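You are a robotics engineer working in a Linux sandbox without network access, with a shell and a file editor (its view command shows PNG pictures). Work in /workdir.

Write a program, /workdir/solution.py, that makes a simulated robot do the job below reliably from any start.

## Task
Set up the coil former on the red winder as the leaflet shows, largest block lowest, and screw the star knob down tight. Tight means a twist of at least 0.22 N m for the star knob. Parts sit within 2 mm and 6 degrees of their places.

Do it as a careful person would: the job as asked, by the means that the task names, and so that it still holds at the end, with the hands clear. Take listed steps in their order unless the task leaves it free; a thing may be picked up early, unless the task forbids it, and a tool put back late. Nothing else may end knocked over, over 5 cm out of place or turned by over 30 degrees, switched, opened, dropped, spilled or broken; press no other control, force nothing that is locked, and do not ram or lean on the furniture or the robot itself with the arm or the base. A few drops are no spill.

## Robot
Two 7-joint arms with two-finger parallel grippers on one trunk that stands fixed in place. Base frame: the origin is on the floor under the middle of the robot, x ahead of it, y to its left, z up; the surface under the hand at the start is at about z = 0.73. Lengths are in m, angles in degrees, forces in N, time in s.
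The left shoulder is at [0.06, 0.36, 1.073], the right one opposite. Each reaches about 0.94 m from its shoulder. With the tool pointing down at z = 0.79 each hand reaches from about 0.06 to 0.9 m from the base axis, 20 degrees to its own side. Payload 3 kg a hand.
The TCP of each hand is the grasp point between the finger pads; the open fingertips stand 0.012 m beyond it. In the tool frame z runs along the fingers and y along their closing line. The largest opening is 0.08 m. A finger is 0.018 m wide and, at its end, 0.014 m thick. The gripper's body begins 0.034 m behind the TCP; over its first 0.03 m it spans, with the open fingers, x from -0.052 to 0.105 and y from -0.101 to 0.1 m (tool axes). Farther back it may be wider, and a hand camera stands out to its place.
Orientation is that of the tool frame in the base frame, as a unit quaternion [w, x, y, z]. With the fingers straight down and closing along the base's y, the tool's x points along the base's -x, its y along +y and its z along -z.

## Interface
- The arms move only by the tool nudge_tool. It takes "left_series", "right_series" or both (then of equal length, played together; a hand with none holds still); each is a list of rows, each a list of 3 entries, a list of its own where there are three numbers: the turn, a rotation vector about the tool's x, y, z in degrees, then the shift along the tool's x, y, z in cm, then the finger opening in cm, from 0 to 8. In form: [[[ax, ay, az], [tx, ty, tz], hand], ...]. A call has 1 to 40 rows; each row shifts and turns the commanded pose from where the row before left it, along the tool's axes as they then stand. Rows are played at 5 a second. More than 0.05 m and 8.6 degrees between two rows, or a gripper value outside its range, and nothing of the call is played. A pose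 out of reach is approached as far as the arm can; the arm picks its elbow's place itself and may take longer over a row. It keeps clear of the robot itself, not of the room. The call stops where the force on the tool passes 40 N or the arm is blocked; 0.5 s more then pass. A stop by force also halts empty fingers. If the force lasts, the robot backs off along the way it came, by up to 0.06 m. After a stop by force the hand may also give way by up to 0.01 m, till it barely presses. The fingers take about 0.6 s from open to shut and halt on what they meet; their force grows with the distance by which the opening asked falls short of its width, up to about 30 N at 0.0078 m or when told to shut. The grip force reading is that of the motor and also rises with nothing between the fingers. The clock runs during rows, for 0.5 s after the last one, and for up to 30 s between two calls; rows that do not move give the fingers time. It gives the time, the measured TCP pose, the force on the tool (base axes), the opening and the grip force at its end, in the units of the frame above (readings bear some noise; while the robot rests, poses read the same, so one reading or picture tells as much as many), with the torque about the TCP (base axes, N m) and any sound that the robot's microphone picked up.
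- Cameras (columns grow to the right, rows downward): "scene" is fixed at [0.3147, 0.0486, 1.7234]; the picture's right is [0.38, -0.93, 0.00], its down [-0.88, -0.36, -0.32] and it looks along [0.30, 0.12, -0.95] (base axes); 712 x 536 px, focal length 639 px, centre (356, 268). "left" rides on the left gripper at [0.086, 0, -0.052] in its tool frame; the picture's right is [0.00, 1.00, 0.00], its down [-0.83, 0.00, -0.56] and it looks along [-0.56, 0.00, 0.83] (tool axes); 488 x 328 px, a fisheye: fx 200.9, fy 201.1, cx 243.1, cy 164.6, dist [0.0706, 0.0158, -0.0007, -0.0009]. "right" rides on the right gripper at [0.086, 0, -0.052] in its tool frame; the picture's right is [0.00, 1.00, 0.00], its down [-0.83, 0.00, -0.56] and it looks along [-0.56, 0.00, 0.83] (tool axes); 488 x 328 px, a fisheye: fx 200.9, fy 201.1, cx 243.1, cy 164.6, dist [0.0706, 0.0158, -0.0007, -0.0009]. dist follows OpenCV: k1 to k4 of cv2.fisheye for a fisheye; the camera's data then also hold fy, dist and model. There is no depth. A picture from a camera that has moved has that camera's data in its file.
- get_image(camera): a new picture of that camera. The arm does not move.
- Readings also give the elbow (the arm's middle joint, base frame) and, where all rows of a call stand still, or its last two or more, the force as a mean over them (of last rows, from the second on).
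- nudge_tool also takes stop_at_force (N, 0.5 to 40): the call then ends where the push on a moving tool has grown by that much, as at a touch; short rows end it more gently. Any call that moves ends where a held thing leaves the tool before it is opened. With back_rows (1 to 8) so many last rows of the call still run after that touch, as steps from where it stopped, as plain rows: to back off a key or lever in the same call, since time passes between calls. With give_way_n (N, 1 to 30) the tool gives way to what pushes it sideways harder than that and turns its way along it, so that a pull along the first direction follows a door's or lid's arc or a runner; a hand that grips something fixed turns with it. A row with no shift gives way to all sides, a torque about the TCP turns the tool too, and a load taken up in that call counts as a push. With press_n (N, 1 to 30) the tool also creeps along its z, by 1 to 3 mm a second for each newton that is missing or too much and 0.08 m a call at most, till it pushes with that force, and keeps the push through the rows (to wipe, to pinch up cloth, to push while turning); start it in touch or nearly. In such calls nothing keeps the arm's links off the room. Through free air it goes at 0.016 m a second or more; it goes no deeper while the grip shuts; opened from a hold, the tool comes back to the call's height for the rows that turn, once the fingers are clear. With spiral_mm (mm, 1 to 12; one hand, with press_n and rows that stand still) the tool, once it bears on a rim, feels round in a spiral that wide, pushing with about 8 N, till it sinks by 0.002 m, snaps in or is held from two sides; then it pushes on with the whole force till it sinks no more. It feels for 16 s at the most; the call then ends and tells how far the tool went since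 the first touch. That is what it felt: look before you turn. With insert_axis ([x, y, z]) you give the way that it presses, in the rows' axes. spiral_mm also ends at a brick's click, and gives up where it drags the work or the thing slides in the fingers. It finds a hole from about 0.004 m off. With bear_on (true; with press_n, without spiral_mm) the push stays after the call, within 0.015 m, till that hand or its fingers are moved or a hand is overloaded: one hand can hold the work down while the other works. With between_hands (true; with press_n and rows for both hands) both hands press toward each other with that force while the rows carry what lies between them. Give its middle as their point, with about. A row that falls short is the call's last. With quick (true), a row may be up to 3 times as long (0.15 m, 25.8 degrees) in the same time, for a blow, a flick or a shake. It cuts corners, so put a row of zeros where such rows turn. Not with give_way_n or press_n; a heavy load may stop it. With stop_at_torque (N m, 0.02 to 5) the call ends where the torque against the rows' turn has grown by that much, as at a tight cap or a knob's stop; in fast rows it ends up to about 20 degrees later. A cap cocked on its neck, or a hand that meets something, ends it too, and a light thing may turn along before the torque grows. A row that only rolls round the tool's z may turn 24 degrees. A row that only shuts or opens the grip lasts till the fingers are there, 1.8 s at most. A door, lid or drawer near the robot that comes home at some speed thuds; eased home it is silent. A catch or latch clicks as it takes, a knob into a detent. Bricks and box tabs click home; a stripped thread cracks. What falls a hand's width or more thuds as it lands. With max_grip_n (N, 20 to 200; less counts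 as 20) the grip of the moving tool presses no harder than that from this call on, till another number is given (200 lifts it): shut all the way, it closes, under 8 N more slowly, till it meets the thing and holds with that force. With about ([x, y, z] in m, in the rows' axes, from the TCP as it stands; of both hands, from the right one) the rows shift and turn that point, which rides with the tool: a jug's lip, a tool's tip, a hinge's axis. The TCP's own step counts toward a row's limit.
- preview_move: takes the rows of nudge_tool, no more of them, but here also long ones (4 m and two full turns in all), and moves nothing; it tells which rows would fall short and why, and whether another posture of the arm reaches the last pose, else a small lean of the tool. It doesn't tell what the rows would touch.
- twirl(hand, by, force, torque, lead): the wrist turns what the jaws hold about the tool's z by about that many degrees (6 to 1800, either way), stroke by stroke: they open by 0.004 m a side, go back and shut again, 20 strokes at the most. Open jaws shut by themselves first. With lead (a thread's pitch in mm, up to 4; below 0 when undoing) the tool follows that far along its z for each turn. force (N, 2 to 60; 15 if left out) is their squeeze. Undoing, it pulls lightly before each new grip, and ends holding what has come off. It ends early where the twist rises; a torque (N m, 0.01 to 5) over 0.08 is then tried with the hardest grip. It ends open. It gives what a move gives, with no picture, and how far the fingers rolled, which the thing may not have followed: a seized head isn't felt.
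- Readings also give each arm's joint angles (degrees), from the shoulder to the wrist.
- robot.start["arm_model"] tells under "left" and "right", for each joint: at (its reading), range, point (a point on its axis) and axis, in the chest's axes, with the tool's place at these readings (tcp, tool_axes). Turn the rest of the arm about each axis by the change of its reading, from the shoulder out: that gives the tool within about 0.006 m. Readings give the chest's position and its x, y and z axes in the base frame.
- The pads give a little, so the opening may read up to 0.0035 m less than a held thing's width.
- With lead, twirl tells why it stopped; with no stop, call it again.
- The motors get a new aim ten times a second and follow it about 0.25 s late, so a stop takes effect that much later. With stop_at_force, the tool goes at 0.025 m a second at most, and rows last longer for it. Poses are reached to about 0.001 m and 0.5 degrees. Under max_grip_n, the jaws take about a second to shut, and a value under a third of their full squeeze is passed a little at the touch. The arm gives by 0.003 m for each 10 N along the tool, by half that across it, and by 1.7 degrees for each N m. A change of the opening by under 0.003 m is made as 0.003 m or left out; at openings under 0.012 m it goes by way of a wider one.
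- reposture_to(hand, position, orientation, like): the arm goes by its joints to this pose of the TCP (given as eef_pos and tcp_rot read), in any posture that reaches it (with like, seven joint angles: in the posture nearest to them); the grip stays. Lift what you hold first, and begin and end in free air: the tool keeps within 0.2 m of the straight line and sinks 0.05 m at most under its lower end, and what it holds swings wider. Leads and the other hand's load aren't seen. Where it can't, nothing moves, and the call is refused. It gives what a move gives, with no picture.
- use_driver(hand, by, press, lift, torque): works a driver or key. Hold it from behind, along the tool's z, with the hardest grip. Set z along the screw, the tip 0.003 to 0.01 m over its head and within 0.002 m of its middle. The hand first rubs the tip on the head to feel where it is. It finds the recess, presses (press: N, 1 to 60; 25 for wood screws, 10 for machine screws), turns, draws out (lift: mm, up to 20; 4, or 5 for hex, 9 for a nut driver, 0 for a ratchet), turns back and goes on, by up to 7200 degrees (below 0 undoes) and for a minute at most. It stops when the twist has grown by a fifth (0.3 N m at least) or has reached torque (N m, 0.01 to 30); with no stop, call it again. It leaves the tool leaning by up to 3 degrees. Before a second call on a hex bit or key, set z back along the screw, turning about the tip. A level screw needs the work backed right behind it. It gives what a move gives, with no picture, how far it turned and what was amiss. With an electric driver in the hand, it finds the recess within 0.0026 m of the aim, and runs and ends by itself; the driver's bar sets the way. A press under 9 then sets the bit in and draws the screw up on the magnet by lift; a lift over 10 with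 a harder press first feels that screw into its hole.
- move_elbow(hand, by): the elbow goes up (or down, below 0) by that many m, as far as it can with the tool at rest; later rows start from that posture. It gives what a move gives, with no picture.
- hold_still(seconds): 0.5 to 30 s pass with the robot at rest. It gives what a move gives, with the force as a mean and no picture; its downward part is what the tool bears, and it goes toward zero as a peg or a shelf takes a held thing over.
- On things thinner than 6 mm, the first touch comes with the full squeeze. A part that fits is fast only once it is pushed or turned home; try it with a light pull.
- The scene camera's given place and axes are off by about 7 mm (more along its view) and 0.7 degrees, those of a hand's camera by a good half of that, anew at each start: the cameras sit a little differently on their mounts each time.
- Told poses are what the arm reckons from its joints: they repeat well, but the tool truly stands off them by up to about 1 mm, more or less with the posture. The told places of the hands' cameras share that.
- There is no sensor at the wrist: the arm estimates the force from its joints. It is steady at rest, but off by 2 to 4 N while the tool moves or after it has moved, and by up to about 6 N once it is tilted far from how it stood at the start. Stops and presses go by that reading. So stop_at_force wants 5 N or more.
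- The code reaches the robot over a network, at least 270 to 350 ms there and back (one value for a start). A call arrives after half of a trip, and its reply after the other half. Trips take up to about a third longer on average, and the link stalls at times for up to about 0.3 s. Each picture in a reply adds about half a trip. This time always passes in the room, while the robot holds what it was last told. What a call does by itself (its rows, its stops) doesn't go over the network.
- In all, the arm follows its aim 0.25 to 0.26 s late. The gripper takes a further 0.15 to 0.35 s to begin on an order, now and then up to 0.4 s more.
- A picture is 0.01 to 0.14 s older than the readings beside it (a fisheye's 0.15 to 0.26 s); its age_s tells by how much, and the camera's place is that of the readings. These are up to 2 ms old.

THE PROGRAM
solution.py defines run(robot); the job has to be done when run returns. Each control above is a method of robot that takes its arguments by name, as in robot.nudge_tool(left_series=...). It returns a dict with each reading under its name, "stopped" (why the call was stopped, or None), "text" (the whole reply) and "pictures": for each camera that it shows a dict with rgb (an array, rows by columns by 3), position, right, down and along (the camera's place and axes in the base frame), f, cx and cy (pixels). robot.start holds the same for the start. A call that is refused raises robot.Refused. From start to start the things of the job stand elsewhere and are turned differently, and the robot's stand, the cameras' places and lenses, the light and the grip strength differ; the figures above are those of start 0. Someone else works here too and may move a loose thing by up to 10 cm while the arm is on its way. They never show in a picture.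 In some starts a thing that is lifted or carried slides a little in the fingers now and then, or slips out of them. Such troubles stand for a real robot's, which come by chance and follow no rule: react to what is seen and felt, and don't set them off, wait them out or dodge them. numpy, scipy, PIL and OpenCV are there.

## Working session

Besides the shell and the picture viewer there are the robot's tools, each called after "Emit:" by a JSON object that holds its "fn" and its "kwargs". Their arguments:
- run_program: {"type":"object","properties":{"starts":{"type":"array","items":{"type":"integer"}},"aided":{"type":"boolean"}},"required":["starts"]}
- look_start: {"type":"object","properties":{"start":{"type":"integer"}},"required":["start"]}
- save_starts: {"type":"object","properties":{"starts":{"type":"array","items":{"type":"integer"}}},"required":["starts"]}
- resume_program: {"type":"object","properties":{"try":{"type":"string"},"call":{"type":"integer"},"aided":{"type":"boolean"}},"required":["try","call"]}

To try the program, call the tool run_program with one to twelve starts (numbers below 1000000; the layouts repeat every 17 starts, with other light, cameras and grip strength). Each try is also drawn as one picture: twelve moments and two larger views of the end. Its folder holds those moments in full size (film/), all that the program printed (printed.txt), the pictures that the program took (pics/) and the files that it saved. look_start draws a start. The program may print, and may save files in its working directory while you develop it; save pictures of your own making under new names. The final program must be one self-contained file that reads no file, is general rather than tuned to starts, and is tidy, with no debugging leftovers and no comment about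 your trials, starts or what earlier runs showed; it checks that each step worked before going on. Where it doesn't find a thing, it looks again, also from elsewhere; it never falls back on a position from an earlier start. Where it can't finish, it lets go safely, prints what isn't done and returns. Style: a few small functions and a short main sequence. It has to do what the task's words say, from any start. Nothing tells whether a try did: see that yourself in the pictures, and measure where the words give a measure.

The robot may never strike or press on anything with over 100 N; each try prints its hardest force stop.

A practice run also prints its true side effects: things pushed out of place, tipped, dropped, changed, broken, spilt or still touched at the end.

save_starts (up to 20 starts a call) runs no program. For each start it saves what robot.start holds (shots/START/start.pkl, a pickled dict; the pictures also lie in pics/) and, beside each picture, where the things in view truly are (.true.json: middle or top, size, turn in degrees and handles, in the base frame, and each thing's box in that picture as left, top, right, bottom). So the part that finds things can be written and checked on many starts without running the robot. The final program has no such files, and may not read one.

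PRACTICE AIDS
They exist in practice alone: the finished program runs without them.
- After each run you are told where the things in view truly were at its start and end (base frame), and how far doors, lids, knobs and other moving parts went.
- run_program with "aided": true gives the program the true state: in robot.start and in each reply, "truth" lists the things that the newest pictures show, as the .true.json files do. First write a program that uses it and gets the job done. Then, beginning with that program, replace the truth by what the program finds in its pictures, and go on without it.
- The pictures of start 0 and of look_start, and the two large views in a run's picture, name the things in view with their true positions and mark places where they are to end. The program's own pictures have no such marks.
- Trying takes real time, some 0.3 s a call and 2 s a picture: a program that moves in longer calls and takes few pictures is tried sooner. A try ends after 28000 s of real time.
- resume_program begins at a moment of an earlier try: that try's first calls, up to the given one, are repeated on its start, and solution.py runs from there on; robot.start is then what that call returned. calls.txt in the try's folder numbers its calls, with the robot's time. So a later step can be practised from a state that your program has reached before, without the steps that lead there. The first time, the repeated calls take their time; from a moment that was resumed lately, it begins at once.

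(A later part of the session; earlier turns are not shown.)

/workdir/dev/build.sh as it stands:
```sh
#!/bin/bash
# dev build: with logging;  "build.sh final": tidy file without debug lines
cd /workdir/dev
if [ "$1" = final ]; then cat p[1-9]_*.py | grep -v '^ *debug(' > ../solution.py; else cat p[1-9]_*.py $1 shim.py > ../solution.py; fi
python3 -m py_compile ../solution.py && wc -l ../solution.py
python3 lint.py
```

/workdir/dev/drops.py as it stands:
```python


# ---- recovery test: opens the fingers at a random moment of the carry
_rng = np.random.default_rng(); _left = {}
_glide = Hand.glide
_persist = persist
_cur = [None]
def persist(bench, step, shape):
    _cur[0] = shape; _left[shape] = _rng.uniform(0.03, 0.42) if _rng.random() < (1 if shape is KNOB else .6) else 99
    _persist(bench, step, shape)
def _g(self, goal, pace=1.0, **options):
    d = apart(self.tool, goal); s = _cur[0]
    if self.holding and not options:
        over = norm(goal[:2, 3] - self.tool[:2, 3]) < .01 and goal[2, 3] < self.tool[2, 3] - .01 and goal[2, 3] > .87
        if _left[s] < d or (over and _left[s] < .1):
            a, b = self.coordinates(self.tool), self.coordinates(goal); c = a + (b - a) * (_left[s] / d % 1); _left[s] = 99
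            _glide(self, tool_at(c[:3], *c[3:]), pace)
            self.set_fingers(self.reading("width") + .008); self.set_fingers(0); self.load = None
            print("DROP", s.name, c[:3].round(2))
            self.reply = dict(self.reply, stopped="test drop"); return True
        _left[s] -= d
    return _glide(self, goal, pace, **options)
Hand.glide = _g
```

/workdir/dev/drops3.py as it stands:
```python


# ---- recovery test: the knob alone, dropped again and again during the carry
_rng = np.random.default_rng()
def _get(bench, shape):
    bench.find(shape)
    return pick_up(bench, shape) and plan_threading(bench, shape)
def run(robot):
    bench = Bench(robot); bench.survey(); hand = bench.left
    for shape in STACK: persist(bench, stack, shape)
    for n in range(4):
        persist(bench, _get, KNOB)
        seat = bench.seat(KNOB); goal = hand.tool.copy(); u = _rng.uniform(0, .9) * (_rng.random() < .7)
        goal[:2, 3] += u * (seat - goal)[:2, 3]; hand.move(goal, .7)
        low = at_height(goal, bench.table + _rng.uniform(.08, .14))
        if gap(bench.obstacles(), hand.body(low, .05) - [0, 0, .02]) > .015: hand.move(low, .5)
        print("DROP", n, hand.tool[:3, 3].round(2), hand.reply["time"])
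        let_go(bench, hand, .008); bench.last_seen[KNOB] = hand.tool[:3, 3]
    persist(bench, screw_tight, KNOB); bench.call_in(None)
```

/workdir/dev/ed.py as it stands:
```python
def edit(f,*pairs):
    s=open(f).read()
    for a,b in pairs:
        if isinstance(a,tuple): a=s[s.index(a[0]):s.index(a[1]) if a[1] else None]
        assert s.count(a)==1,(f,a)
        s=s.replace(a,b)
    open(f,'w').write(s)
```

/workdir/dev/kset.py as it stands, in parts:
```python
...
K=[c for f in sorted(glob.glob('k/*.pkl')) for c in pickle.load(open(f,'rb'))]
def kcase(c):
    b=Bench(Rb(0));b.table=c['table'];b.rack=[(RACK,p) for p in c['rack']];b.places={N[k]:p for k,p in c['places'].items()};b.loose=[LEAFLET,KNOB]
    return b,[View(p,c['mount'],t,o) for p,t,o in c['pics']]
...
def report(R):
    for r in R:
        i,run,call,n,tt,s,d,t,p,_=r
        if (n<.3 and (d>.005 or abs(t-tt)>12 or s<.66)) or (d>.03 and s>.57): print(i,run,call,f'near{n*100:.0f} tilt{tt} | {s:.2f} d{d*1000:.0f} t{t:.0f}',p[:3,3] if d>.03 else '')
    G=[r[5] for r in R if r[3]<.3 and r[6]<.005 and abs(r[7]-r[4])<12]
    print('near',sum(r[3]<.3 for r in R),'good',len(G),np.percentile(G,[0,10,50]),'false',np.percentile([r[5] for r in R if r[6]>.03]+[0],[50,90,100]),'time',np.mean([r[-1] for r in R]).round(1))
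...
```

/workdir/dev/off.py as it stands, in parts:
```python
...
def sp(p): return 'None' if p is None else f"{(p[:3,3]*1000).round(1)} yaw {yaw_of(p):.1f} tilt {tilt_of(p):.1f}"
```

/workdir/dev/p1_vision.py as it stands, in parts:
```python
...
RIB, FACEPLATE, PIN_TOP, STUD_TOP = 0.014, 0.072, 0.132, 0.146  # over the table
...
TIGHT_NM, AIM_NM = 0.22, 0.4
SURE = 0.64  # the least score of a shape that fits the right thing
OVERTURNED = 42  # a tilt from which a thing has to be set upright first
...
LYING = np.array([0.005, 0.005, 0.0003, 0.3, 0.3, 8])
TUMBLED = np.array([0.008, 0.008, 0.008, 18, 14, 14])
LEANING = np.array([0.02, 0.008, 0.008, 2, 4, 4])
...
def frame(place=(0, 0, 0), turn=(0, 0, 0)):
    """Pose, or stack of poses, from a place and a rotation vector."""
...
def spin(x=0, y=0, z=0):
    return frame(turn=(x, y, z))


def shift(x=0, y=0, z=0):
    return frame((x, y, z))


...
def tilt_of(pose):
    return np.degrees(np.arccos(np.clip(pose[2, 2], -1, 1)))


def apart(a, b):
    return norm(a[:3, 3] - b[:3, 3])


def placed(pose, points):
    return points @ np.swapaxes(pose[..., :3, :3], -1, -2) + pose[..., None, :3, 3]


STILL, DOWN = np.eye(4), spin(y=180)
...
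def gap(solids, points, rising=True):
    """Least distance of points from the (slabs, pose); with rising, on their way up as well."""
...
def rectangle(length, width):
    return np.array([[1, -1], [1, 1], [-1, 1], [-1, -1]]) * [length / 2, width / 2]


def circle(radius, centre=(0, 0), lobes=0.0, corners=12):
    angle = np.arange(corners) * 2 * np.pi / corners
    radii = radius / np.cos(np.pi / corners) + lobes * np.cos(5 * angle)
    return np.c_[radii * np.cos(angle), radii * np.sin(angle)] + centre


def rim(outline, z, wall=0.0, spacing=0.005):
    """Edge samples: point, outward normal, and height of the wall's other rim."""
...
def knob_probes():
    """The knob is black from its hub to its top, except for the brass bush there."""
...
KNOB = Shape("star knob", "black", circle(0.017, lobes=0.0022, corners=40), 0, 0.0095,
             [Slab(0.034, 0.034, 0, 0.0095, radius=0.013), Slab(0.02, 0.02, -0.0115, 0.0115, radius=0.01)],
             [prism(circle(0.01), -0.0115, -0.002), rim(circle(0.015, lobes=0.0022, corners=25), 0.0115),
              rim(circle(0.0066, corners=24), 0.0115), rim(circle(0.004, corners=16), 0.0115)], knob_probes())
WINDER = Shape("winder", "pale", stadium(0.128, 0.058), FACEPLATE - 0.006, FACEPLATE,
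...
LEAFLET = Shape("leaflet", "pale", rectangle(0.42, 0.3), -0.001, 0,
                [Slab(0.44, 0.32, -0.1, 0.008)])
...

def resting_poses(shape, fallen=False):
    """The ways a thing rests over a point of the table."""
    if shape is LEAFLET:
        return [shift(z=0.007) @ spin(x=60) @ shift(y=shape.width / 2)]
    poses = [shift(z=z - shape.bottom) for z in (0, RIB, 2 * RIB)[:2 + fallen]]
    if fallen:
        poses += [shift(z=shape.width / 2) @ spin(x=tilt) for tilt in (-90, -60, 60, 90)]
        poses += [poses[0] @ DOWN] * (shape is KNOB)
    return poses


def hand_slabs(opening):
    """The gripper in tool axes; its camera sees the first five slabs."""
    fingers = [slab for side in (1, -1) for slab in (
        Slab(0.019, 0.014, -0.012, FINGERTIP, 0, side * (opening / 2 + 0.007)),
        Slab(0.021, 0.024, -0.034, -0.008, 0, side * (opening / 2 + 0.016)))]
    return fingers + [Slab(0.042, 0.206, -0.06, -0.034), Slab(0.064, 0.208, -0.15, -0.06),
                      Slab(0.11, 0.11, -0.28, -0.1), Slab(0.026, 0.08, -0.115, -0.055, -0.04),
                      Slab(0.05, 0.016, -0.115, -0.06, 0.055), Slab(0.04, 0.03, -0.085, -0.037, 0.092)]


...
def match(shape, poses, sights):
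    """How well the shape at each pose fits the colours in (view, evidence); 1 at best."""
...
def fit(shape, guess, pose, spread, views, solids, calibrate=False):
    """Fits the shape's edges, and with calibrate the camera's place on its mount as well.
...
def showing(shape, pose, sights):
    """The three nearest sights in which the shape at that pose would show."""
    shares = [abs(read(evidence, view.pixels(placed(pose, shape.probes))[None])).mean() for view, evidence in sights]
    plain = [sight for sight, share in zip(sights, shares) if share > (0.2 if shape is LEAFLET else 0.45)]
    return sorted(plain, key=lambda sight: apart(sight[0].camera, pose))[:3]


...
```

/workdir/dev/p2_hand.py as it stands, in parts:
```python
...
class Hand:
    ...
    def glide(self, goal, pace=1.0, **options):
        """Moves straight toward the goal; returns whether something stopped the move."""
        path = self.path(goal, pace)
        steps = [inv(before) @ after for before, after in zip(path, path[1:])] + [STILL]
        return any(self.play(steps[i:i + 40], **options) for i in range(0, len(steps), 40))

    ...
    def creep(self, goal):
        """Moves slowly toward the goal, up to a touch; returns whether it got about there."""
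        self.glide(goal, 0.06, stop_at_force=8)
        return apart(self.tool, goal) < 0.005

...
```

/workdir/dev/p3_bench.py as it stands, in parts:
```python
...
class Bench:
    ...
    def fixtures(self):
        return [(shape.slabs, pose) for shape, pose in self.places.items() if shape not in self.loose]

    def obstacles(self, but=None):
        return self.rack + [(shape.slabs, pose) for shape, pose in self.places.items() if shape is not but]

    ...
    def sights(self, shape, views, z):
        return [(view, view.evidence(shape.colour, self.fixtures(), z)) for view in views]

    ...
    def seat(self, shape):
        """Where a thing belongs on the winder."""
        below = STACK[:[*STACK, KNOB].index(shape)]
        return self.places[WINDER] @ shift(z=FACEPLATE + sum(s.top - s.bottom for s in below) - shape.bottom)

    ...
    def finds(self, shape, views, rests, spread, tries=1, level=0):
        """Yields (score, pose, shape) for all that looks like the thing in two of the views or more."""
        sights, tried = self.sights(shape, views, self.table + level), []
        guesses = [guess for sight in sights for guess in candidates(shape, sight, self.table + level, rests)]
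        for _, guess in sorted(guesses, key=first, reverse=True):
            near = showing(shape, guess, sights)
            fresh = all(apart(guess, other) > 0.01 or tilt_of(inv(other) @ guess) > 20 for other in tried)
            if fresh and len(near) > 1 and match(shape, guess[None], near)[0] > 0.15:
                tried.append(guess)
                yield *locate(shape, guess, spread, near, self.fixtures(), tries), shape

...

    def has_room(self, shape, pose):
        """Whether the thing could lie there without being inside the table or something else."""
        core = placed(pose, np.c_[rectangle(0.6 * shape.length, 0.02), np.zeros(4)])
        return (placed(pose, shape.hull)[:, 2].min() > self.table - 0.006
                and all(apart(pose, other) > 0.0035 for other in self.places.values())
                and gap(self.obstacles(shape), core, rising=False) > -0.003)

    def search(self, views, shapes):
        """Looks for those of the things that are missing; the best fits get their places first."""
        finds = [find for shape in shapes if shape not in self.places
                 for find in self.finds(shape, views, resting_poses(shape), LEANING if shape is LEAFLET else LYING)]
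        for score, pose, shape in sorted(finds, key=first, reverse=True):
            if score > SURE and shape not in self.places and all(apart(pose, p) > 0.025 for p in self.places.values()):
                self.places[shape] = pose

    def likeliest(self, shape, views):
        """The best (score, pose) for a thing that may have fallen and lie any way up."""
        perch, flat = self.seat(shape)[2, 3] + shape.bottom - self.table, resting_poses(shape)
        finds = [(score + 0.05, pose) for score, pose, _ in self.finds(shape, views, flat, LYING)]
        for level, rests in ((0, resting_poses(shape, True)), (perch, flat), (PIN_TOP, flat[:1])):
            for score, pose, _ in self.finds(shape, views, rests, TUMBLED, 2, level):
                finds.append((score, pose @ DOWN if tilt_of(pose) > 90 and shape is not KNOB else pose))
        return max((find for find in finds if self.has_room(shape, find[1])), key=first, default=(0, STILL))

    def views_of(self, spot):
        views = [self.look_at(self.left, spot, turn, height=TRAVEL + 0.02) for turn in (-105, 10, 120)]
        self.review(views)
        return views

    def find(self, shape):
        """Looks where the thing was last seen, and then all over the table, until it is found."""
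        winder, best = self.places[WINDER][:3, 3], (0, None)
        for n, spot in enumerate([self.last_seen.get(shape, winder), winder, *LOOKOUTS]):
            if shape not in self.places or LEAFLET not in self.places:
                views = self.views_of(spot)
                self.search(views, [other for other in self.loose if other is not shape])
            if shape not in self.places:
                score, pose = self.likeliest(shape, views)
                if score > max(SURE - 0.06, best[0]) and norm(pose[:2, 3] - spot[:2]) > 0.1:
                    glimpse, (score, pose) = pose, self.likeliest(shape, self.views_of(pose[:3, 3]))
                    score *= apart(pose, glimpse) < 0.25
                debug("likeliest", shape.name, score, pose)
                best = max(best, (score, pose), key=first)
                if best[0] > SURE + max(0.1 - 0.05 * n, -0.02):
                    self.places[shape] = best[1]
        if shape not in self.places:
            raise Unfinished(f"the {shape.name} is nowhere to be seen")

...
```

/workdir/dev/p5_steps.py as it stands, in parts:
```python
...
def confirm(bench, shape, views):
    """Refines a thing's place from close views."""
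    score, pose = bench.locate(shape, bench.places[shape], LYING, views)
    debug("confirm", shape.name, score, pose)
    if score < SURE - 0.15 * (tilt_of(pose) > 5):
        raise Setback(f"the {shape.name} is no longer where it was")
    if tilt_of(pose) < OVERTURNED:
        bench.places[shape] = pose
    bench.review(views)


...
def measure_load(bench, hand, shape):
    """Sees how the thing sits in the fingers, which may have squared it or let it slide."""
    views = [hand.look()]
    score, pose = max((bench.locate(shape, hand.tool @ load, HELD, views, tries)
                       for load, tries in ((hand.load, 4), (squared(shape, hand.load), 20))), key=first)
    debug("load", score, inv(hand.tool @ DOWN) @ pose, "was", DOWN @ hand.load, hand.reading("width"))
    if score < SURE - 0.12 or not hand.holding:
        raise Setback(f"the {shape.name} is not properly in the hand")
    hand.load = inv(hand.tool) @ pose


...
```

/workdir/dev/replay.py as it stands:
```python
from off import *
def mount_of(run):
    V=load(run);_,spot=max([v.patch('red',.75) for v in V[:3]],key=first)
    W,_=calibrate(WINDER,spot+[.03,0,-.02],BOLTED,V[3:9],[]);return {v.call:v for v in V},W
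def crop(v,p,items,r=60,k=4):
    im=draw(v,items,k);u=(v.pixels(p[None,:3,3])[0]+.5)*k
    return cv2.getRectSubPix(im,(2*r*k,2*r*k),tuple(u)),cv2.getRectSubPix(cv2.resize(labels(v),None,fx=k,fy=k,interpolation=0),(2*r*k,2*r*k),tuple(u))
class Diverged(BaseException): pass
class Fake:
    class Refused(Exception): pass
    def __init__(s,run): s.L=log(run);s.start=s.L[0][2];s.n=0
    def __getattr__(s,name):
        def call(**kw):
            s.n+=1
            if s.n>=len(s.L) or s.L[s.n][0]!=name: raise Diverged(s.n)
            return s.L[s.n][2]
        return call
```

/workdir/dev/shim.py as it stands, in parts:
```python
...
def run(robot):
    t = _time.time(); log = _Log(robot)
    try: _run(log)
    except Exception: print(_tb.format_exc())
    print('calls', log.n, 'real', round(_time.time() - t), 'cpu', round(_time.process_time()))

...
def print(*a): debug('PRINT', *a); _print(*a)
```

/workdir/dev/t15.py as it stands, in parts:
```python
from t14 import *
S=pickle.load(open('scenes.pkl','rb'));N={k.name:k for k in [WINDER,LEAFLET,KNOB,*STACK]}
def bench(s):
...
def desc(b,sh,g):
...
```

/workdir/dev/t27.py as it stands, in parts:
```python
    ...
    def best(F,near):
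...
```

```bash
cd /workdir/dev; cat > t54.py <<'EOF'
from kset import *
from replay import crop
def brute(i):
    c=K[i];b,V=kcase(c);T=c['true'];sg=b.sights(KNOB,V,T['centre'][2]);base=frame(T['centre'])@shift(z=b.table-.73)
    sg=showing(KNOB,base,sg);vs=[v for v,_ in sg]
    if len(sg)<2: return None
    G=[base@spin(z=y)@spin(x=T['tilt'])@spin(z=z) for y in (range(0,360,30) if 10<T['tilt']<170 else [0]) for z in (0,18,36,54)];R=[]
    for g in G:
        p,sup=fit(KNOB,g,g,TUMBLED,vs,b.fixtures());m=match(KNOB,p[None],sg)[0];R.append(((2*sup+m)/3,sup,m,p))
    r=max(R,key=first);print(i,T['tilt'],np.round(r[:3],2),sp(r[3]),len(vs),flush=True);return r[3]
if __name__=='__main__':
    I=[4,136,60,122,90];P=Pool(2).map(brute,I);rows=[]
    for i,p in zip(I,P):
        b,V=kcase(K[i]);rows.append(np.vstack([crop(v,p,[(KNOB,p)],*((35,4) if i==122 else (20,7)))[0] for v in V]))
    cv2.imwrite('m1.png',np.hstack(rows))
EOF
python3 t54.py
```

```text
4 180 [0.8  0.84 0.71] [572.7  15.4 740.1] yaw -40.6 tilt 177.7 3
136 180 [0.69 0.75 0.58] [841.6  30.4 740. ] yaw -30.2 tilt 177.8 3
60 90 [0.65 0.63 0.68] [620.4  36.  743.4] yaw -177.4 tilt 89.9 2
122 50 [0.59 0.51 0.77] [633.3 153.3 876.7] yaw 54.1 tilt 49.1 3
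90 90 [0.64 0.59 0.76] [417.3 -69.7 748. ] yaw -111.1 tilt 88.3 3
```

View /workdir/dev/m1.png

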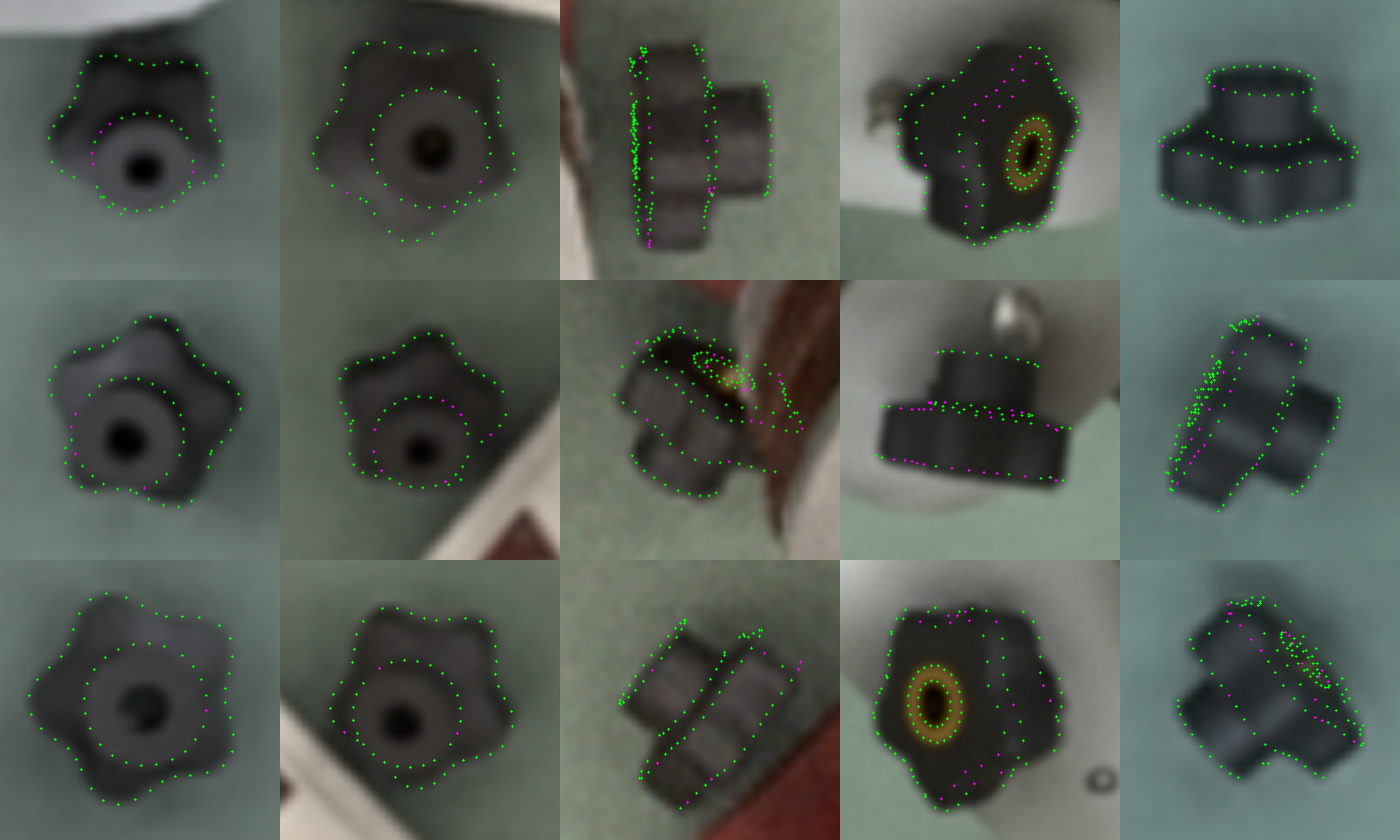

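```bash
cd /workdir/dev; cat > e.py <<'EOF'
from ed import edit
edit('p1_vision.py',
("rim(circle(0.004, corners=16), 0.0115)], knob_probes())","rim(circle(0.004, corners=16), 0.0115),\n              rim(circle(0.004, corners=16), -0.0116, 1e-4)], knob_probes())"),
(("def resting_poses(","def hand_slabs("),'''def level_poses(shape):
    """The ways a thing rests undisturbed over a point of the table."""
    if shape is LEAFLET:
        return [shift(z=0.007) @ spin(x=60) @ shift(y=shape.width / 2)]
    upright = shift(z=-shape.bottom)
    return [upright, upright @ (DOWN if shape is KNOB else shift(z=RIB))]


def fallen_poses(shape):
    """The ways a thing may come to rest over a point after a fall."""
    if shape is KNOB:
        tipped = [frame((0, 0, z), (0, 0, half)) @ spin(y=tilt) for half in (0, 180)
                  for tilt, z in ((-50, 0.0145), (-90, 0.0165), (90, 0.018))]
    else:
        tipped = [shift(z=shape.width / 2) @ spin(x=tilt) for tilt in (-90, -60, 60, 90)]
    return [*level_poses(shape), shift(z=1.5 * RIB - shape.bottom), *tipped]


'''))
edit('p3_bench.py',
("self.finds(shape, views, resting_poses(shape), LEANING","self.finds(shape, views, level_poses(shape), LEANING"),
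(("    def has_room(","    def search("),'''    def could_rest(self, shape, pose):
        """Whether the thing would be borne by the table or something else there, without being inside it."""
        core = placed(pose, np.c_[rectangle(0.6 * shape.length, 0.02), np.zeros(4)])
        hull, others = placed(pose, shape.hull), self.obstacles(shape)
        height = hull[:, 2].min() - self.table
        return (height > -0.006 and min(height - RIB, gap(others, hull)) < 0.006
                and all(apart(pose, other) > 0.0035 for other in self.places.values())
                and gap(others, core, rising=False) > -0.003)

'''),
(("    def likeliest(","    def views_of("),'''    def likeliest(self, shape, views):
        """The best (score, pose) for a thing that may have fallen and lie any way up."""
        finds = [(score + 0.05, pose) for score, pose, _ in self.finds(shape, views, level_poses(shape), LYING)]
        for level in (0, self.seat(shape)[2, 3] + shape.bottom - self.table, PIN_TOP):
            for score, pose, _ in self.finds(shape, views, fallen_poses(shape), TUMBLED, 2, level):
                finds.append((score, pose @ DOWN if tilt_of(pose) > 90 and shape is not KNOB else pose))
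        return max(((score - max(apart(pose, views[0].tool) - 0.35, 0) / 3, pose) for score, pose in finds
                    if self.could_rest(shape, pose)), key=first, default=(0, STILL))

'''),
('''            near = showing(shape, guess, sights)
''','''            if level and apart(guess, self.seat(shape)) > 0.12:
                continue
            near = showing(shape, guess, sights)
'''))
EOF
python3 e.py; ./build.sh; timeout 570 python3 - <<'EOF'
from kset import *
I=[4,6,7,9,15,46,48,51,60,62,65,66,67,74,90,91,93,94,96,122,125,128,134,136,143]
report(Pool(2).map(job,I,1))
EOF
```

```text
1240 ../solution.py
unused [] long []
46 21 183 near3 tilt50 | 0.66 d2 t49 
60 22 252 near4 tilt90 | 0.57 d13 t97 
62 22 264 near8 tilt90 | 0.49 d613 t0 [0.25 0.52 0.74]
65 22 282 near14 tilt90 | 0.60 d13 t180 
66 22 288 near21 tilt90 | 0.60 d9 t0 
67 22 294 near0 tilt90 | 0.55 d6 t152 
74 23 196 near8 tilt165 | 0.55 d518 t39 [ 0.26 -0.23  0.75]
90 26 208 near0 tilt90 | 0.64 d1 t88 
91 26 214 near28 tilt90 | 0.54 d623 t28 [0.25 0.53 0.75]
93 26 226 near1 tilt90 | 0.58 d5 t136 
94 26 232 near19 tilt90 | 0.65 d4 t92 
96 26 246 near1 tilt90 | 0.56 d3 t105 
122 31 225 near1 tilt50 | 0.61 d2 t49 
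125 31 243 near14 tilt50 | 0.42 d52 t43 [0.58 0.15 0.86]
128 31 261 near0 tilt50 | 0.60 d2 t50 
near 25 good 15 [0.6  0.62 0.75] false [0.49 0.55 0.55] time 13.5
```

```bash
cd /workdir/dev; cat > e.py <<'EOF'
from ed import edit
edit('p1_vision.py',
("SURE = 0.64  # the least score of a shape that fits the right thing","SURE, LIKELY = 0.64, 0.52  # least scores of a fit: for a thing found anew, and for one where it is expected"))
edit('p2_hand.py',("self.glide(goal, 0.06, stop_at_force=8)","self.glide(goal, 0.035, stop_at_force=8)"))
edit('p3_bench.py',
("max(SURE - 0.06, best[0])","max(LIKELY, best[0])"),
("SURE + max(0.1 - 0.05 * n, -0.02)","SURE + np.interp(n, (0, 2, 7), (0.1, 0, LIKELY - SURE))"))
edit('p5_steps.py',
("SURE - 0.15 * (tilt_of(pose) > 5)","LIKELY"),("SURE - 0.12","LIKELY"))
EOF
python3 e.py; ./build.sh; grep -n "SURE\|LIKELY" p[345]*.py; cat dr.py | head -30; cat drops2.py
```

```text
1240 ../solution.py
unused [] long []
p3_bench.py:111:            if score > SURE and shape not in self.places and all(apart(pose, p) > 0.025 for p in self.places.values()):
p3_bench.py:137:                if score > max(LIKELY, best[0]) and norm(pose[:2, 3] - spot[:2]) > 0.1:
p3_bench.py:142:                if best[0] > SURE + np.interp(n, (0, 2, 7), (0.1, 0, LIKELY - SURE)):
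p3_bench.py:158:            if support > SURE:
p5_steps.py:9:    if score < LIKELY:
p5_steps.py:20:    hand.calibrated = support > SURE
p5_steps.py:62:    if score < LIKELY or not hand.holding:
p5_steps.py:169:    if score > SURE - 0.06:
from replay import *
N={s.name:s for s in [*STACK,KNOB,WINDER,LEAFLET]}
D=pickle.load(open('drops.pkl','rb'))
START=log('017_start17')[0][2]
class R: start=START
def case(c):
    b=Bench(R);b.table=c['table'];b.places={N[n]:p for n,p in c['places'].items()};m=c['mount'].copy()
    return b,N[c['shape']],[View(p,m,t,w) for p,t,w in c['views']]


# ---- recovery test: lets each plate fall back somewhere on the rack
_rng = np.random.default_rng(); _done = set()
_pick = pick_up
def pick_up(bench, shape):
    place = bench.places[shape]
    out = _pick(bench, shape)
    if shape in STACK[1::2] and shape not in _done and out:
        _done.add(shape); h = bench.left
        off = [_rng.choice([-1, 1]) * _rng.uniform(.018, .05), _rng.uniform(-.015, .015), .02]
        if shape is STACK[5]: off[0] = -abs(off[0])
        h.move(shift(*off) @ place @ spin(z=_rng.normal(0, 4)) @ inv(h.load), .5)
        h.set_fingers(.08); h.load = None; bench.travel(h, h.tool)
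        print("DROP", shape.name, np.round(off, 3))
        raise Setback("test drop")
    return out
```

```bash
cd /workdir/dev; sed -i 's/range(4)/range(1)/' drops3.py; sed -i 's/else .6)/else .45)/' drops.py; sed -i 's/except Exception: print(_tb.format_exc())/except Unfinished as e: print("UNFINISHED", e)\n    except Exception: print(_tb.format_exc())/' shim.py; ./build.sh "drops.py drops3.py"
```

```text
1283 ../solution.py
unused [] long []
```

Emit:
{"fn": "run_program", "kwargs": {"starts": [34,35,36,37,39,41,43,44,45,46,49,50], "aided": true}}

```text
start 34: the program ran to its end; ended at 985 s after 276 calls; force stops 0; side effects: none; picture: runs/028_start34/film.png
truly, at the start (base frame, m): large former block middle [0.525, 0.168, 0.738], turned 59.0 degrees; divider plate middle [0.585, 0.407, 0.746], turned -93.0 degrees; medium former block middle [0.611, -0.022, 0.738], turned 86.0 degrees; divider plate middle [0.68, 0.41, 0.746], turned -90.0 degrees; small former block middle [0.768, 0.176, 0.738], turned 43.0 degrees; cheek plate middle [0.77, 0.41, 0.747], turned -90.0 degrees; star knob middle [0.691, -0.051, 0.741], turned 172.0 degrees
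truly, at the end (base frame, m): large former block middle [0.63, 0.22, 0.81], turned -90.0 degrees; divider plate middle [0.63, 0.221, 0.84], turned -91.0 degrees; medium former block middle [0.63, 0.22, 0.83], turned 90.0 degrees; divider plate middle [0.63, 0.22, 0.82], turned -90.0 degrees; small former block middle [0.63, 0.22, 0.85], turned -90.0 degrees; cheek plate middle [0.63, 0.22, 0.861], turned -90.0 degrees; star knob middle [0.63, 0.22, 0.875], turned 113.0 degrees
DROP first divider [0.68 0.41 0.85]
Trying again: test drop.
DROP small block [0.77 0.18 0.86]
Trying again: test drop.
DROP 0 [ 0.68 -0.02  0.84] 583.9
DROP star knob [0.67 0.04 0.92]
Trying again: test drop.
The star knob takes a twist of 0.69 N m.
calls 276 real 1578 cpu 190

start 35: the program ran to its end; ended at 1877 s after 476 calls; force stops 0; side effects: none; picture: runs/028_start35/film.png
truly, at the start (base frame, m): large former block middle [0.754, 0.227, 0.738], turned 101.0 degrees; divider plate middle [0.59, 0.41, 0.746], turned -90.0 degrees; medium former block middle [0.748, 0.022, 0.738], turned -100.0 degrees; divider plate middle [0.685, 0.414, 0.746], turned -86.0 degrees; small former block middle [0.559, 0.235, 0.738], turned 103.0 degrees; cheek plate middle [0.764, 0.419, 0.747], turned -91.0 degrees; star knob middle [0.58, 0.14, 0.741], turned -30.0 degrees
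truly, at the end (base frame, m): large former block middle [0.63, 0.22, 0.81], turned 89.0 degrees; divider plate middle [0.63, 0.22, 0.82], turned 89.0 degrees; medium former block middle [0.63, 0.22, 0.83], turned 89.0 degrees; divider plate middle [0.63, 0.22, 0.84], turned -90.0 degrees; small former block middle [0.63, 0.22, 0.85], turned 89.0 degrees; cheek plate middle [0.63, 0.22, 0.861], turned -91.0 degrees; star knob middle [0.63, 0.22, 0.875], turned -104.0 degrees
DROP first divider [0.61 0.3  0.93]
Trying again: test drop.
DROP medium block [0.63 0.21 0.93]
Trying again: test drop.
Trying again: there was no room to grip the medium block.
Trying again: there was no room to grip the medium block.
Trying again: there was no room to grip the medium block.
Trying again: there was no room to grip the medium block.
Trying again: there was no room to grip the medium block.
Trying again: there was no room to grip the medium block.
Trying again: there was no room to grip the medium block.
Trying again: there was no room to grip the medium block.
Trying again: there was no room to grip the medium block.
DROP second divider [0.68 0.41 0.92]
Trying again: test drop.
DROP small block [0.55 0.23 0.88]
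Trying again: test drop.
DROP star knob [0.54 0.02 0.83]
DROP 0 [0.57 0.08 0.92] 1553.2
The star knob takes a twist of 0.46 N m.
calls 476 real 3222 cpu 633

start 36: the program ran to its end; ended at 1204 s after 452 calls; force stops 0; side effects: none; picture: runs/028_start36/film.png
truly, at the start (base frame, m): large former block middle [0.781, -0.113, 0.738], turned 81.0 degrees; divider plate middle [0.64, 0.26, 0.746], turned -90.0 degrees; medium former block middle [0.764, 0.009, 0.738], turned 85.0 degrees; divider plate middle [0.722, 0.259, 0.746], turned -90.0 degrees; small former block middle [0.467, -0.159, 0.738], turned 142.0 degrees; cheek plate middle [0.82, 0.26, 0.747], turned -90.0 degrees; star knob middle [0.616, 0.005, 0.741], turned 31.0 degrees
truly, at the end (base frame, m): large former block middle [0.68, 0.07, 0.81], turned 91.0 degrees; divider plate middle [0.68, 0.07, 0.82], turned -89.0 degrees; medium former block middle [0.68, 0.07, 0.83], turned 91.0 degrees; divider plate middle [0.68, 0.07, 0.84], turned -89.0 degrees; small former block middle [0.467, -0.159, 0.738], turned 142.0 degrees; cheek plate middle [0.82, 0.26, 0.747], turned -90.0 degrees; star knob middle [0.616, 0.005, 0.741], turned 31.0 degrees
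DROP large block [ 0.77 -0.11  0.93]
Trying again: the left hand fell short.
Trying again: the left hand fell short.
Trying again: the left hand fell short.
Trying again: the left hand fell short.
Trying again: the left hand fell short.
Trying again: the left hand fell short.
Trying again: the left hand fell short.
Trying again: the left hand fell short.
Trying again: the left hand fell short.
Trying again: the left hand fell short.
Trying again: the left hand fell short.
Trying again: the left hand fell short.
Trying again: the left hand fell short.
Trying again: the left hand fell short.
Trying again: the left hand fell short.
Trying again: the left hand fell short.
Trying again: the left hand fell short.
Trying again: the left hand fell short.
Trying again: the left hand fell short.
Trying again: the left hand fell short.
UNFINISHED the small block could not be seated
calls 452 real 2517 cpu 556

start 37: the program ran to its end; ended at 1303 s after 470 calls; force stops 0; side effects: none; picture: runs/028_start37/film.png
truly, at the start (base frame, m): large former block middle [0.63, 0.104, 0.738], turned -8.0 degrees; divider plate middle [0.69, 0.41, 0.746], turned -90.0 degrees; medium former block middle [0.861, 0.101, 0.738], turned 24.0 degrees; divider plate middle [0.785, 0.407, 0.746], turned -91.0 degrees; small former block middle [0.529, -0.01, 0.738], turned -64.0 degrees; cheek plate middle [0.874, 0.411, 0.747], turned -93.0 degrees; star knob middle [0.622, 0.196, 0.741], turned 120.0 degrees
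truly, at the end (base frame, m): large former block middle [0.73, 0.22, 0.81], turned -89.0 degrees; divider plate middle [0.73, 0.22, 0.84], turned 91.0 degrees; medium former block middle [0.73, 0.22, 0.83], turned 91.0 degrees; divider plate middle [0.73, 0.22, 0.82], turned -89.0 degrees; small former block middle [0.708, -0.024, 0.738], turned 92.0 degrees; cheek plate middle [0.874, 0.411, 0.747], turned -93.0 degrees; star knob middle [0.613, 0.197, 0.741], turned 134.0 degrees; leaflet middle [1.069, 0.234, 0.863], turned -89.0 degrees
DROP second divider [0.7  0.33 0.92]
Trying again: test drop.
Trying again: the fingers met something on their way to the second divider.
DROP small block [0.7  0.18 0.92]
Trying again: test drop.
Trying again: the fingers met something on their way to the small block.
Trying again: the left hand fell short.
Trying again: the left hand fell short.
Trying again: the left hand fell short.
Trying again: the left hand fell short.
Trying again: the left hand fell short.
Trying again: the left hand fell short.
Trying again: the left hand fell short.
Trying again: the left hand fell short.
Trying again: the left hand fell short.
Trying again: the left hand fell short.
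Trying again: the left hand fell short.
Trying again: the left hand fell short.
Trying again: the left hand fell short.
Trying again: the left hand fell short.
Trying again: the left hand fell short.
Trying again: the left hand fell short.
Trying again: the left hand fell short.
UNFINISHED the small block could not be seated
calls 470 real 2847 cpu 752

start 39: the program ran to its end; ended at 1054 s after 316 calls; force stops 0; side effects: fo knob on the floor; picture: runs/028_start39/film.png
truly, at the start (base frame, m): large former block middle [0.675, -0.056, 0.738], turned -107.0 degrees; divider plate middle [0.59, 0.31, 0.746], turned -90.0 degrees; medium former block middle [0.502, 0.076, 0.738], turned 2.0 degrees; divider plate middle [0.686, 0.312, 0.746], turned -88.0 degrees; small former block middle [0.657, -0.21, 0.738], turned 116.0 degrees; cheek plate middle [0.77, 0.31, 0.747], turned -90.0 degrees; star knob middle [0.747, 0.083, 0.742], turned -71.0 degrees
truly, at the end (base frame, m): large former block middle [0.63, 0.12, 0.81], turned -90.0 degrees; divider plate middle [0.63, 0.12, 0.84], turned -90.0 degrees; medium former block middle [0.63, 0.12, 0.83], turned -90.0 degrees; divider plate middle [0.63, 0.12, 0.82], turned -90.0 degrees; small former block middle [0.63, 0.12, 0.85], turned 90.0 degrees; cheek plate middle [0.63, 0.12, 0.861], turned -90.0 degrees; leaflet middle [0.917, 0.09, 0.863], turned -88.0 degrees
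DROP star knob [0.61 0.   0.93]
DROP 0 [0.59 0.07 0.92] 531.1
DROP star knob [0.44 0.47 0.96]
Trying again: test drop.
UNFINISHED the star knob is nowhere to be seen
calls 316 real 1923 cpu 311

start 41: the program ran to its end; ended at 1814 s after 481 calls; force stops 0; side effects: fo cheek was dropped, not set down; fo large was dropped, not set down; picture: runs/028_start41/film.png
truly, at the start (base frame, m): large former block middle [0.779, 0.272, 0.738], turned -171.0 degrees; divider plate middle [0.59, 0.46, 0.746], turned -90.0 degrees; medium former block middle [0.677, 0.135, 0.738], turned 39.0 degrees; divider plate middle [0.68, 0.46, 0.746], turned -90.0 degrees; small former block middle [0.774, 0.022, 0.738], turned -65.0 degrees; cheek plate middle [0.764, 0.469, 0.747], turned -90.0 degrees; star knob middle [0.646, 0.025, 0.741], turned -68.0 degrees
truly, at the end (base frame, m): large former block middle [0.63, 0.27, 0.81], turned -90.0 degrees; divider plate middle [0.63, 0.27, 0.82], turned -90.0 degrees; medium former block middle [0.63, 0.27, 0.83], turned 90.0 degrees; divider plate middle [0.63, 0.27, 0.84], turned -90.0 degrees; small former block middle [0.63, 0.27, 0.85], turned 90.0 degrees; cheek plate middle [0.63, 0.27, 0.861], turned 90.0 degrees; star knob middle [0.63, 0.27, 0.875], turned 102.0 degrees
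DROP large block [0.77 0.27 0.92]
Trying again: test drop.
DROP medium block [0.64 0.24 0.93]
Trying again: test drop.
DROP small block [0.63 0.26 0.93]
Trying again: test drop.
DROP cheek plate [0.72 0.41 0.93]
Trying again: test drop.
Trying again: stopped in row 7 (left hand): the held thing left the tool; the commanded pose is now the measured one.
Trying again: stopped in row 10 (left hand): the held thing left the tool; the commanded pose is now the measured one.
DROP 0 [0.65 0.02 0.83] 1343.8
DROP star knob [0.63 0.2  0.93]
Trying again: test drop.
The star knob takes a twist of 0.49 N m.
calls 481 real 3582 cpu 866

start 43: the program ran to its end; ended at 1637 s after 500 calls; force stops 0; side effects: none; picture: runs/028_start43/film.png
truly, at the start (base frame, m): large former block middle [0.611, -0.209, 0.738], turned -77.0 degrees; divider plate middle [0.59, 0.31, 0.746], turned -90.0 degrees; medium former block middle [0.746, 0.057, 0.738], turned 113.0 degrees; divider plate middle [0.689, 0.315, 0.746], turned -91.0 degrees; small former block middle [0.688, -0.061, 0.738], turned 126.0 degrees; cheek plate middle [0.77, 0.31, 0.747], turned -90.0 degrees; star knob middle [0.477, 0.01, 0.741], turned -178.0 degrees
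truly, at the end (base frame, m): large former block middle [0.63, 0.12, 0.81], turned -90.0 degrees; divider plate middle [0.63, 0.12, 0.82], turned -90.0 degrees; medium former block middle [0.63, 0.12, 0.83], turned 90.0 degrees; divider plate middle [0.63, 0.12, 0.84], turned -90.0 degrees; small former block middle [0.63, 0.12, 0.85], turned 90.0 degrees; cheek plate middle [0.63, 0.12, 0.861], turned -90.0 degrees; star knob middle [0.63, 0.12, 0.875], turned -70.0 degrees
DROP second divider [0.69 0.32 0.87]
Trying again: test drop.
DROP cheek plate [0.69 0.2  0.93]
Trying again: test drop.
Trying again: stopped in row 4 (left hand): the held thing left the tool; the commanded pose is now the measured one.
DROP star knob [ 0.42 -0.01  0.9 ]
Trying again: the star knob is no longer where it was.
DROP 0 [ 0.56 -0.01  0.87] 1035.5
Trying again: stopped in row 4 (left hand): the held thing left the tool; the commanded pose is now the measured one.
DROP star knob [0.63 0.02 0.96]
The star knob takes a twist of 0.54 N m.
calls 500 real 2409 cpu 324

start 44: the program ran to its end; ended at 1255 s after 303 calls; force stops 0; side effects: none; picture: runs/028_start44/film.png
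truly, at the start (base frame, m): large former block middle [0.607, -0.15, 0.738], turned 144.0 degrees; divider plate middle [0.695, 0.414, 0.746], turned -96.0 degrees; medium former block middle [0.771, -0.015, 0.738], turned 68.0 degrees; divider plate middle [0.778, 0.416, 0.746], turned -92.0 degrees; small former block middle [0.726, 0.085, 0.738], turned -142.0 degrees; cheek plate middle [0.865, 0.405, 0.747], turned -92.0 degrees; star knob middle [0.665, -0.043, 0.741], turned -73.0 degrees
truly, at the end (base frame, m): large former block middle [0.73, 0.22, 0.81], turned 90.0 degrees; divider plate middle [0.73, 0.22, 0.82], turned -90.0 degrees; medium former block middle [0.73, 0.22, 0.83], turned 90.0 degrees; divider plate middle [0.73, 0.22, 0.84], turned -90.0 degrees; small former block middle [0.73, 0.22, 0.85], turned -89.0 degrees; cheek plate middle [0.925, 0.236, 0.733], turned 86.0 degrees; star knob middle [0.665, -0.043, 0.741], turned -73.0 degrees; leaflet middle [1.055, 0.194, 0.863], turned -94.0 degrees
DROP medium block [0.61 0.05 0.93]
DROP second divider [0.78 0.42 0.82]
Trying again: test drop.
DROP cheek plate [0.77 0.27 0.93]
Trying again: test drop.
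Trying again: there is no room to get at the cheek plate.
Trying again: there is no room to get at the cheek plate.
Trying again: there is no room to get at the cheek plate.
Trying again: there is no room to get at the cheek plate.
Trying again: there is no room to get at the cheek plate.
Trying again: there is no room to get at the cheek plate.
Trying again: there is no room to get at the cheek plate.
Trying again: there is no room to get at the cheek plate.
Trying again: there is no room to get at the cheek plate.
Trying again: there is no room to get at the cheek plate.
Trying again: there is no room to get at the cheek plate.
Trying again: there is no room to get at the cheek plate.
Trying again: there is no room to get at the cheek plate.
Trying again: there is no room to get at the cheek plate.
Trying again: there is no room to get at the cheek plate.
Trying again: there is no room to get at the cheek plate.
Trying again: there is no room to get at the cheek plate.
Trying again: there is no room to get at the cheek plate.
Trying again: there is no room to get at the cheek plate.
UNFINISHED the cheek plate could not be seated
calls 303 real 2557 cpu 550

start 45: the program ran to its end; ended at 999 s after 288 calls; force stops 0; side effects: none; picture: runs/028_start45/film.png
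truly, at the start (base frame, m): large former block middle [0.662, -0.031, 0.738], turned -7.0 degrees; divider plate middle [0.64, 0.31, 0.746], turned -90.0 degrees; medium former block middle [0.544, 0.234, 0.738], turned -62.0 degrees; divider plate middle [0.733, 0.314, 0.746], turned -91.0 degrees; small former block middle [0.762, -0.159, 0.738], turned -1.0 degrees; cheek plate middle [0.821, 0.309, 0.747], turned -85.0 degrees; star knob middle [0.799, 0.101, 0.741], turned -92.0 degrees
truly, at the end (base frame, m): large former block middle [0.68, 0.12, 0.81], turned -90.0 degrees; divider plate middle [0.68, 0.12, 0.82], turned -90.0 degrees; medium former block middle [0.68, 0.12, 0.83], turned -90.0 degrees; divider plate middle [0.68, 0.12, 0.84], turned -90.0 degrees; small former block middle [0.68, 0.12, 0.85], turned -91.0 degrees; cheek plate middle [0.68, 0.12, 0.861], turned -90.0 degrees; star knob middle [0.68, 0.12, 0.875], turned 138.0 degrees
DROP star knob [0.55 0.04 0.93]
DROP 0 [0.57 0.05 0.92] 670.0
The star knob takes a twist of 0.60 N m.
calls 288 real 1608 cpu 173

start 46: the program ran to its end; ended at 982 s after 287 calls; force stops 0; side effects: fo knob on the floor; picture: runs/028_start46/film.png
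truly, at the start (base frame, m): large former block middle [0.806, 0.085, 0.738], turned -165.0 degrees; divider plate middle [0.643, 0.369, 0.746], turned -89.0 degrees; medium former block middle [0.586, 0.049, 0.738], turned -51.0 degrees; divider plate middle [0.722, 0.362, 0.746], turned -86.0 degrees; small former block middle [0.538, -0.143, 0.738], turned 37.0 degrees; cheek plate middle [0.813, 0.36, 0.747], turned -87.0 degrees; star knob middle [0.581, 0.153, 0.741], turned -149.0 degrees
truly, at the end (base frame, m): large former block middle [0.68, 0.17, 0.81], turned 90.0 degrees; divider plate middle [0.68, 0.17, 0.84], turned -90.0 degrees; medium former block middle [0.68, 0.17, 0.83], turned -90.0 degrees; divider plate middle [0.68, 0.17, 0.82], turned -90.0 degrees; small former block middle [0.68, 0.17, 0.85], turned 90.0 degrees; cheek plate middle [0.68, 0.17, 0.861], turned 90.0 degrees; star knob middle [0.382, 0.371, 0.011], turned -125.0 degrees
DROP medium block [0.64 0.11 0.93]
Trying again: test drop.
DROP small block [ 0.54 -0.14  0.88]
Trying again: test drop.
DROP cheek plate [0.73 0.24 0.92]
Trying again: test drop.
DROP 0 [0.64 0.16 0.92] 714.8
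UNFINISHED the star knob is nowhere to be seen
calls 287 real 1918 cpu 316

start 49: the program ran to its end; ended at 1080 s after 304 calls; force stops 0; side effects: none; picture: runs/028_start49/film.png
truly, at the start (base frame, m): large former block middle [0.599, 0.049, 0.738], turned -83.0 degrees; divider plate middle [0.594, 0.365, 0.746], turned -89.0 degrees; medium former block middle [0.452, 0.19, 0.738], turned -11.0 degrees; divider plate middle [0.691, 0.363, 0.746], turned -92.0 degrees; small former block middle [0.812, -0.099, 0.738], turned 178.0 degrees; cheek plate middle [0.775, 0.367, 0.747], turned -93.0 degrees; star knob middle [0.701, -0.022, 0.741], turned 0.0 degrees
truly, at the end (base frame, m): large former block middle [0.63, 0.17, 0.81], turned -90.0 degrees; divider plate middle [0.63, 0.17, 0.84], turned -91.0 degrees; medium former block middle [0.63, 0.17, 0.83], turned -90.0 degrees; divider plate middle [0.63, 0.17, 0.82], turned -90.0 degrees; small former block middle [0.63, 0.17, 0.85], turned -91.0 degrees; cheek plate middle [0.63, 0.17, 0.861], turned -91.0 degrees; star knob middle [0.63, 0.17, 0.875], turned -67.0 degrees
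DROP medium block [0.54 0.18 0.93]
Trying again: test drop.
Trying again: there was no room to grip the medium block.
DROP 0 [ 0.7  -0.02  0.82] 673.1
DROP star knob [ 0.7  -0.02  0.83]
Trying again: test drop.
The star knob takes a twist of 0.75 N m.
calls 304 real 1651 cpu 193

start 50: the program ran to its end; ended at 2256 s after 595 calls; force stops 0; side effects: none; picture: runs/028_start50/film.png
truly, at the start (base frame, m): large former block middle [0.759, 0.099, 0.738], turned 6.0 degrees; divider plate middle [0.59, 0.31, 0.746], turned -90.0 degrees; medium former block middle [0.599, -0.264, 0.738], turned -90.0 degrees; divider plate middle [0.688, 0.301, 0.746], turned -87.0 degrees; small former block middle [0.511, -0.074, 0.738], turned 125.0 degrees; cheek plate middle [0.77, 0.31, 0.747], turned -90.0 degrees; star knob middle [0.705, -0.077, 0.741], turned -173.0 degrees
truly, at the end (base frame, m): large former block middle [0.63, 0.12, 0.81], turned 90.0 degrees; divider plate middle [0.63, 0.12, 0.82], turned -90.0 degrees; medium former block middle [0.63, 0.12, 0.83], turned -90.0 degrees; divider plate middle [0.63, 0.12, 0.84], turned -91.0 degrees; small former block middle [0.63, 0.12, 0.85], turned -90.0 degrees; cheek plate middle [0.63, 0.12, 0.861], turned -90.0 degrees; star knob middle [0.63, 0.12, 0.875], turned 141.0 degrees
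DROP first divider [0.62 0.16 0.93]
Trying again: test drop.
DROP medium block [ 0.6  -0.26  0.89]
Trying again: test drop.
DROP second divider [0.69 0.3  0.86]
Trying again: test drop.
Trying again: there was no room to grip the second divider.
DROP small block [0.58 0.03 0.93]
Trying again: test drop.
DROP cheek plate [0.7  0.22 0.92]
Trying again: test drop.
Trying again: the fingers missed the cheek plate.
Trying again: the fingers missed the cheek plate.
Trying again: the fingers missed the cheek plate.
Trying again: there was no room to grip the cheek plate.
Trying again: there was no room to grip the cheek plate.
Trying again: there was no room to grip the cheek plate.
Trying again: there was no room to grip the cheek plate.
Trying again: there was no room to grip the cheek plate.
DROP star knob [ 0.71 -0.08  0.88]
Trying again: test drop.
DROP 0 [ 0.69 -0.04  0.86] 1826.3
DROP star knob [0.67 0.01 0.92]
Trying again: test drop.
The star knob takes a twist of 0.60 N m.
calls 595 real 3328 cpu 690
```

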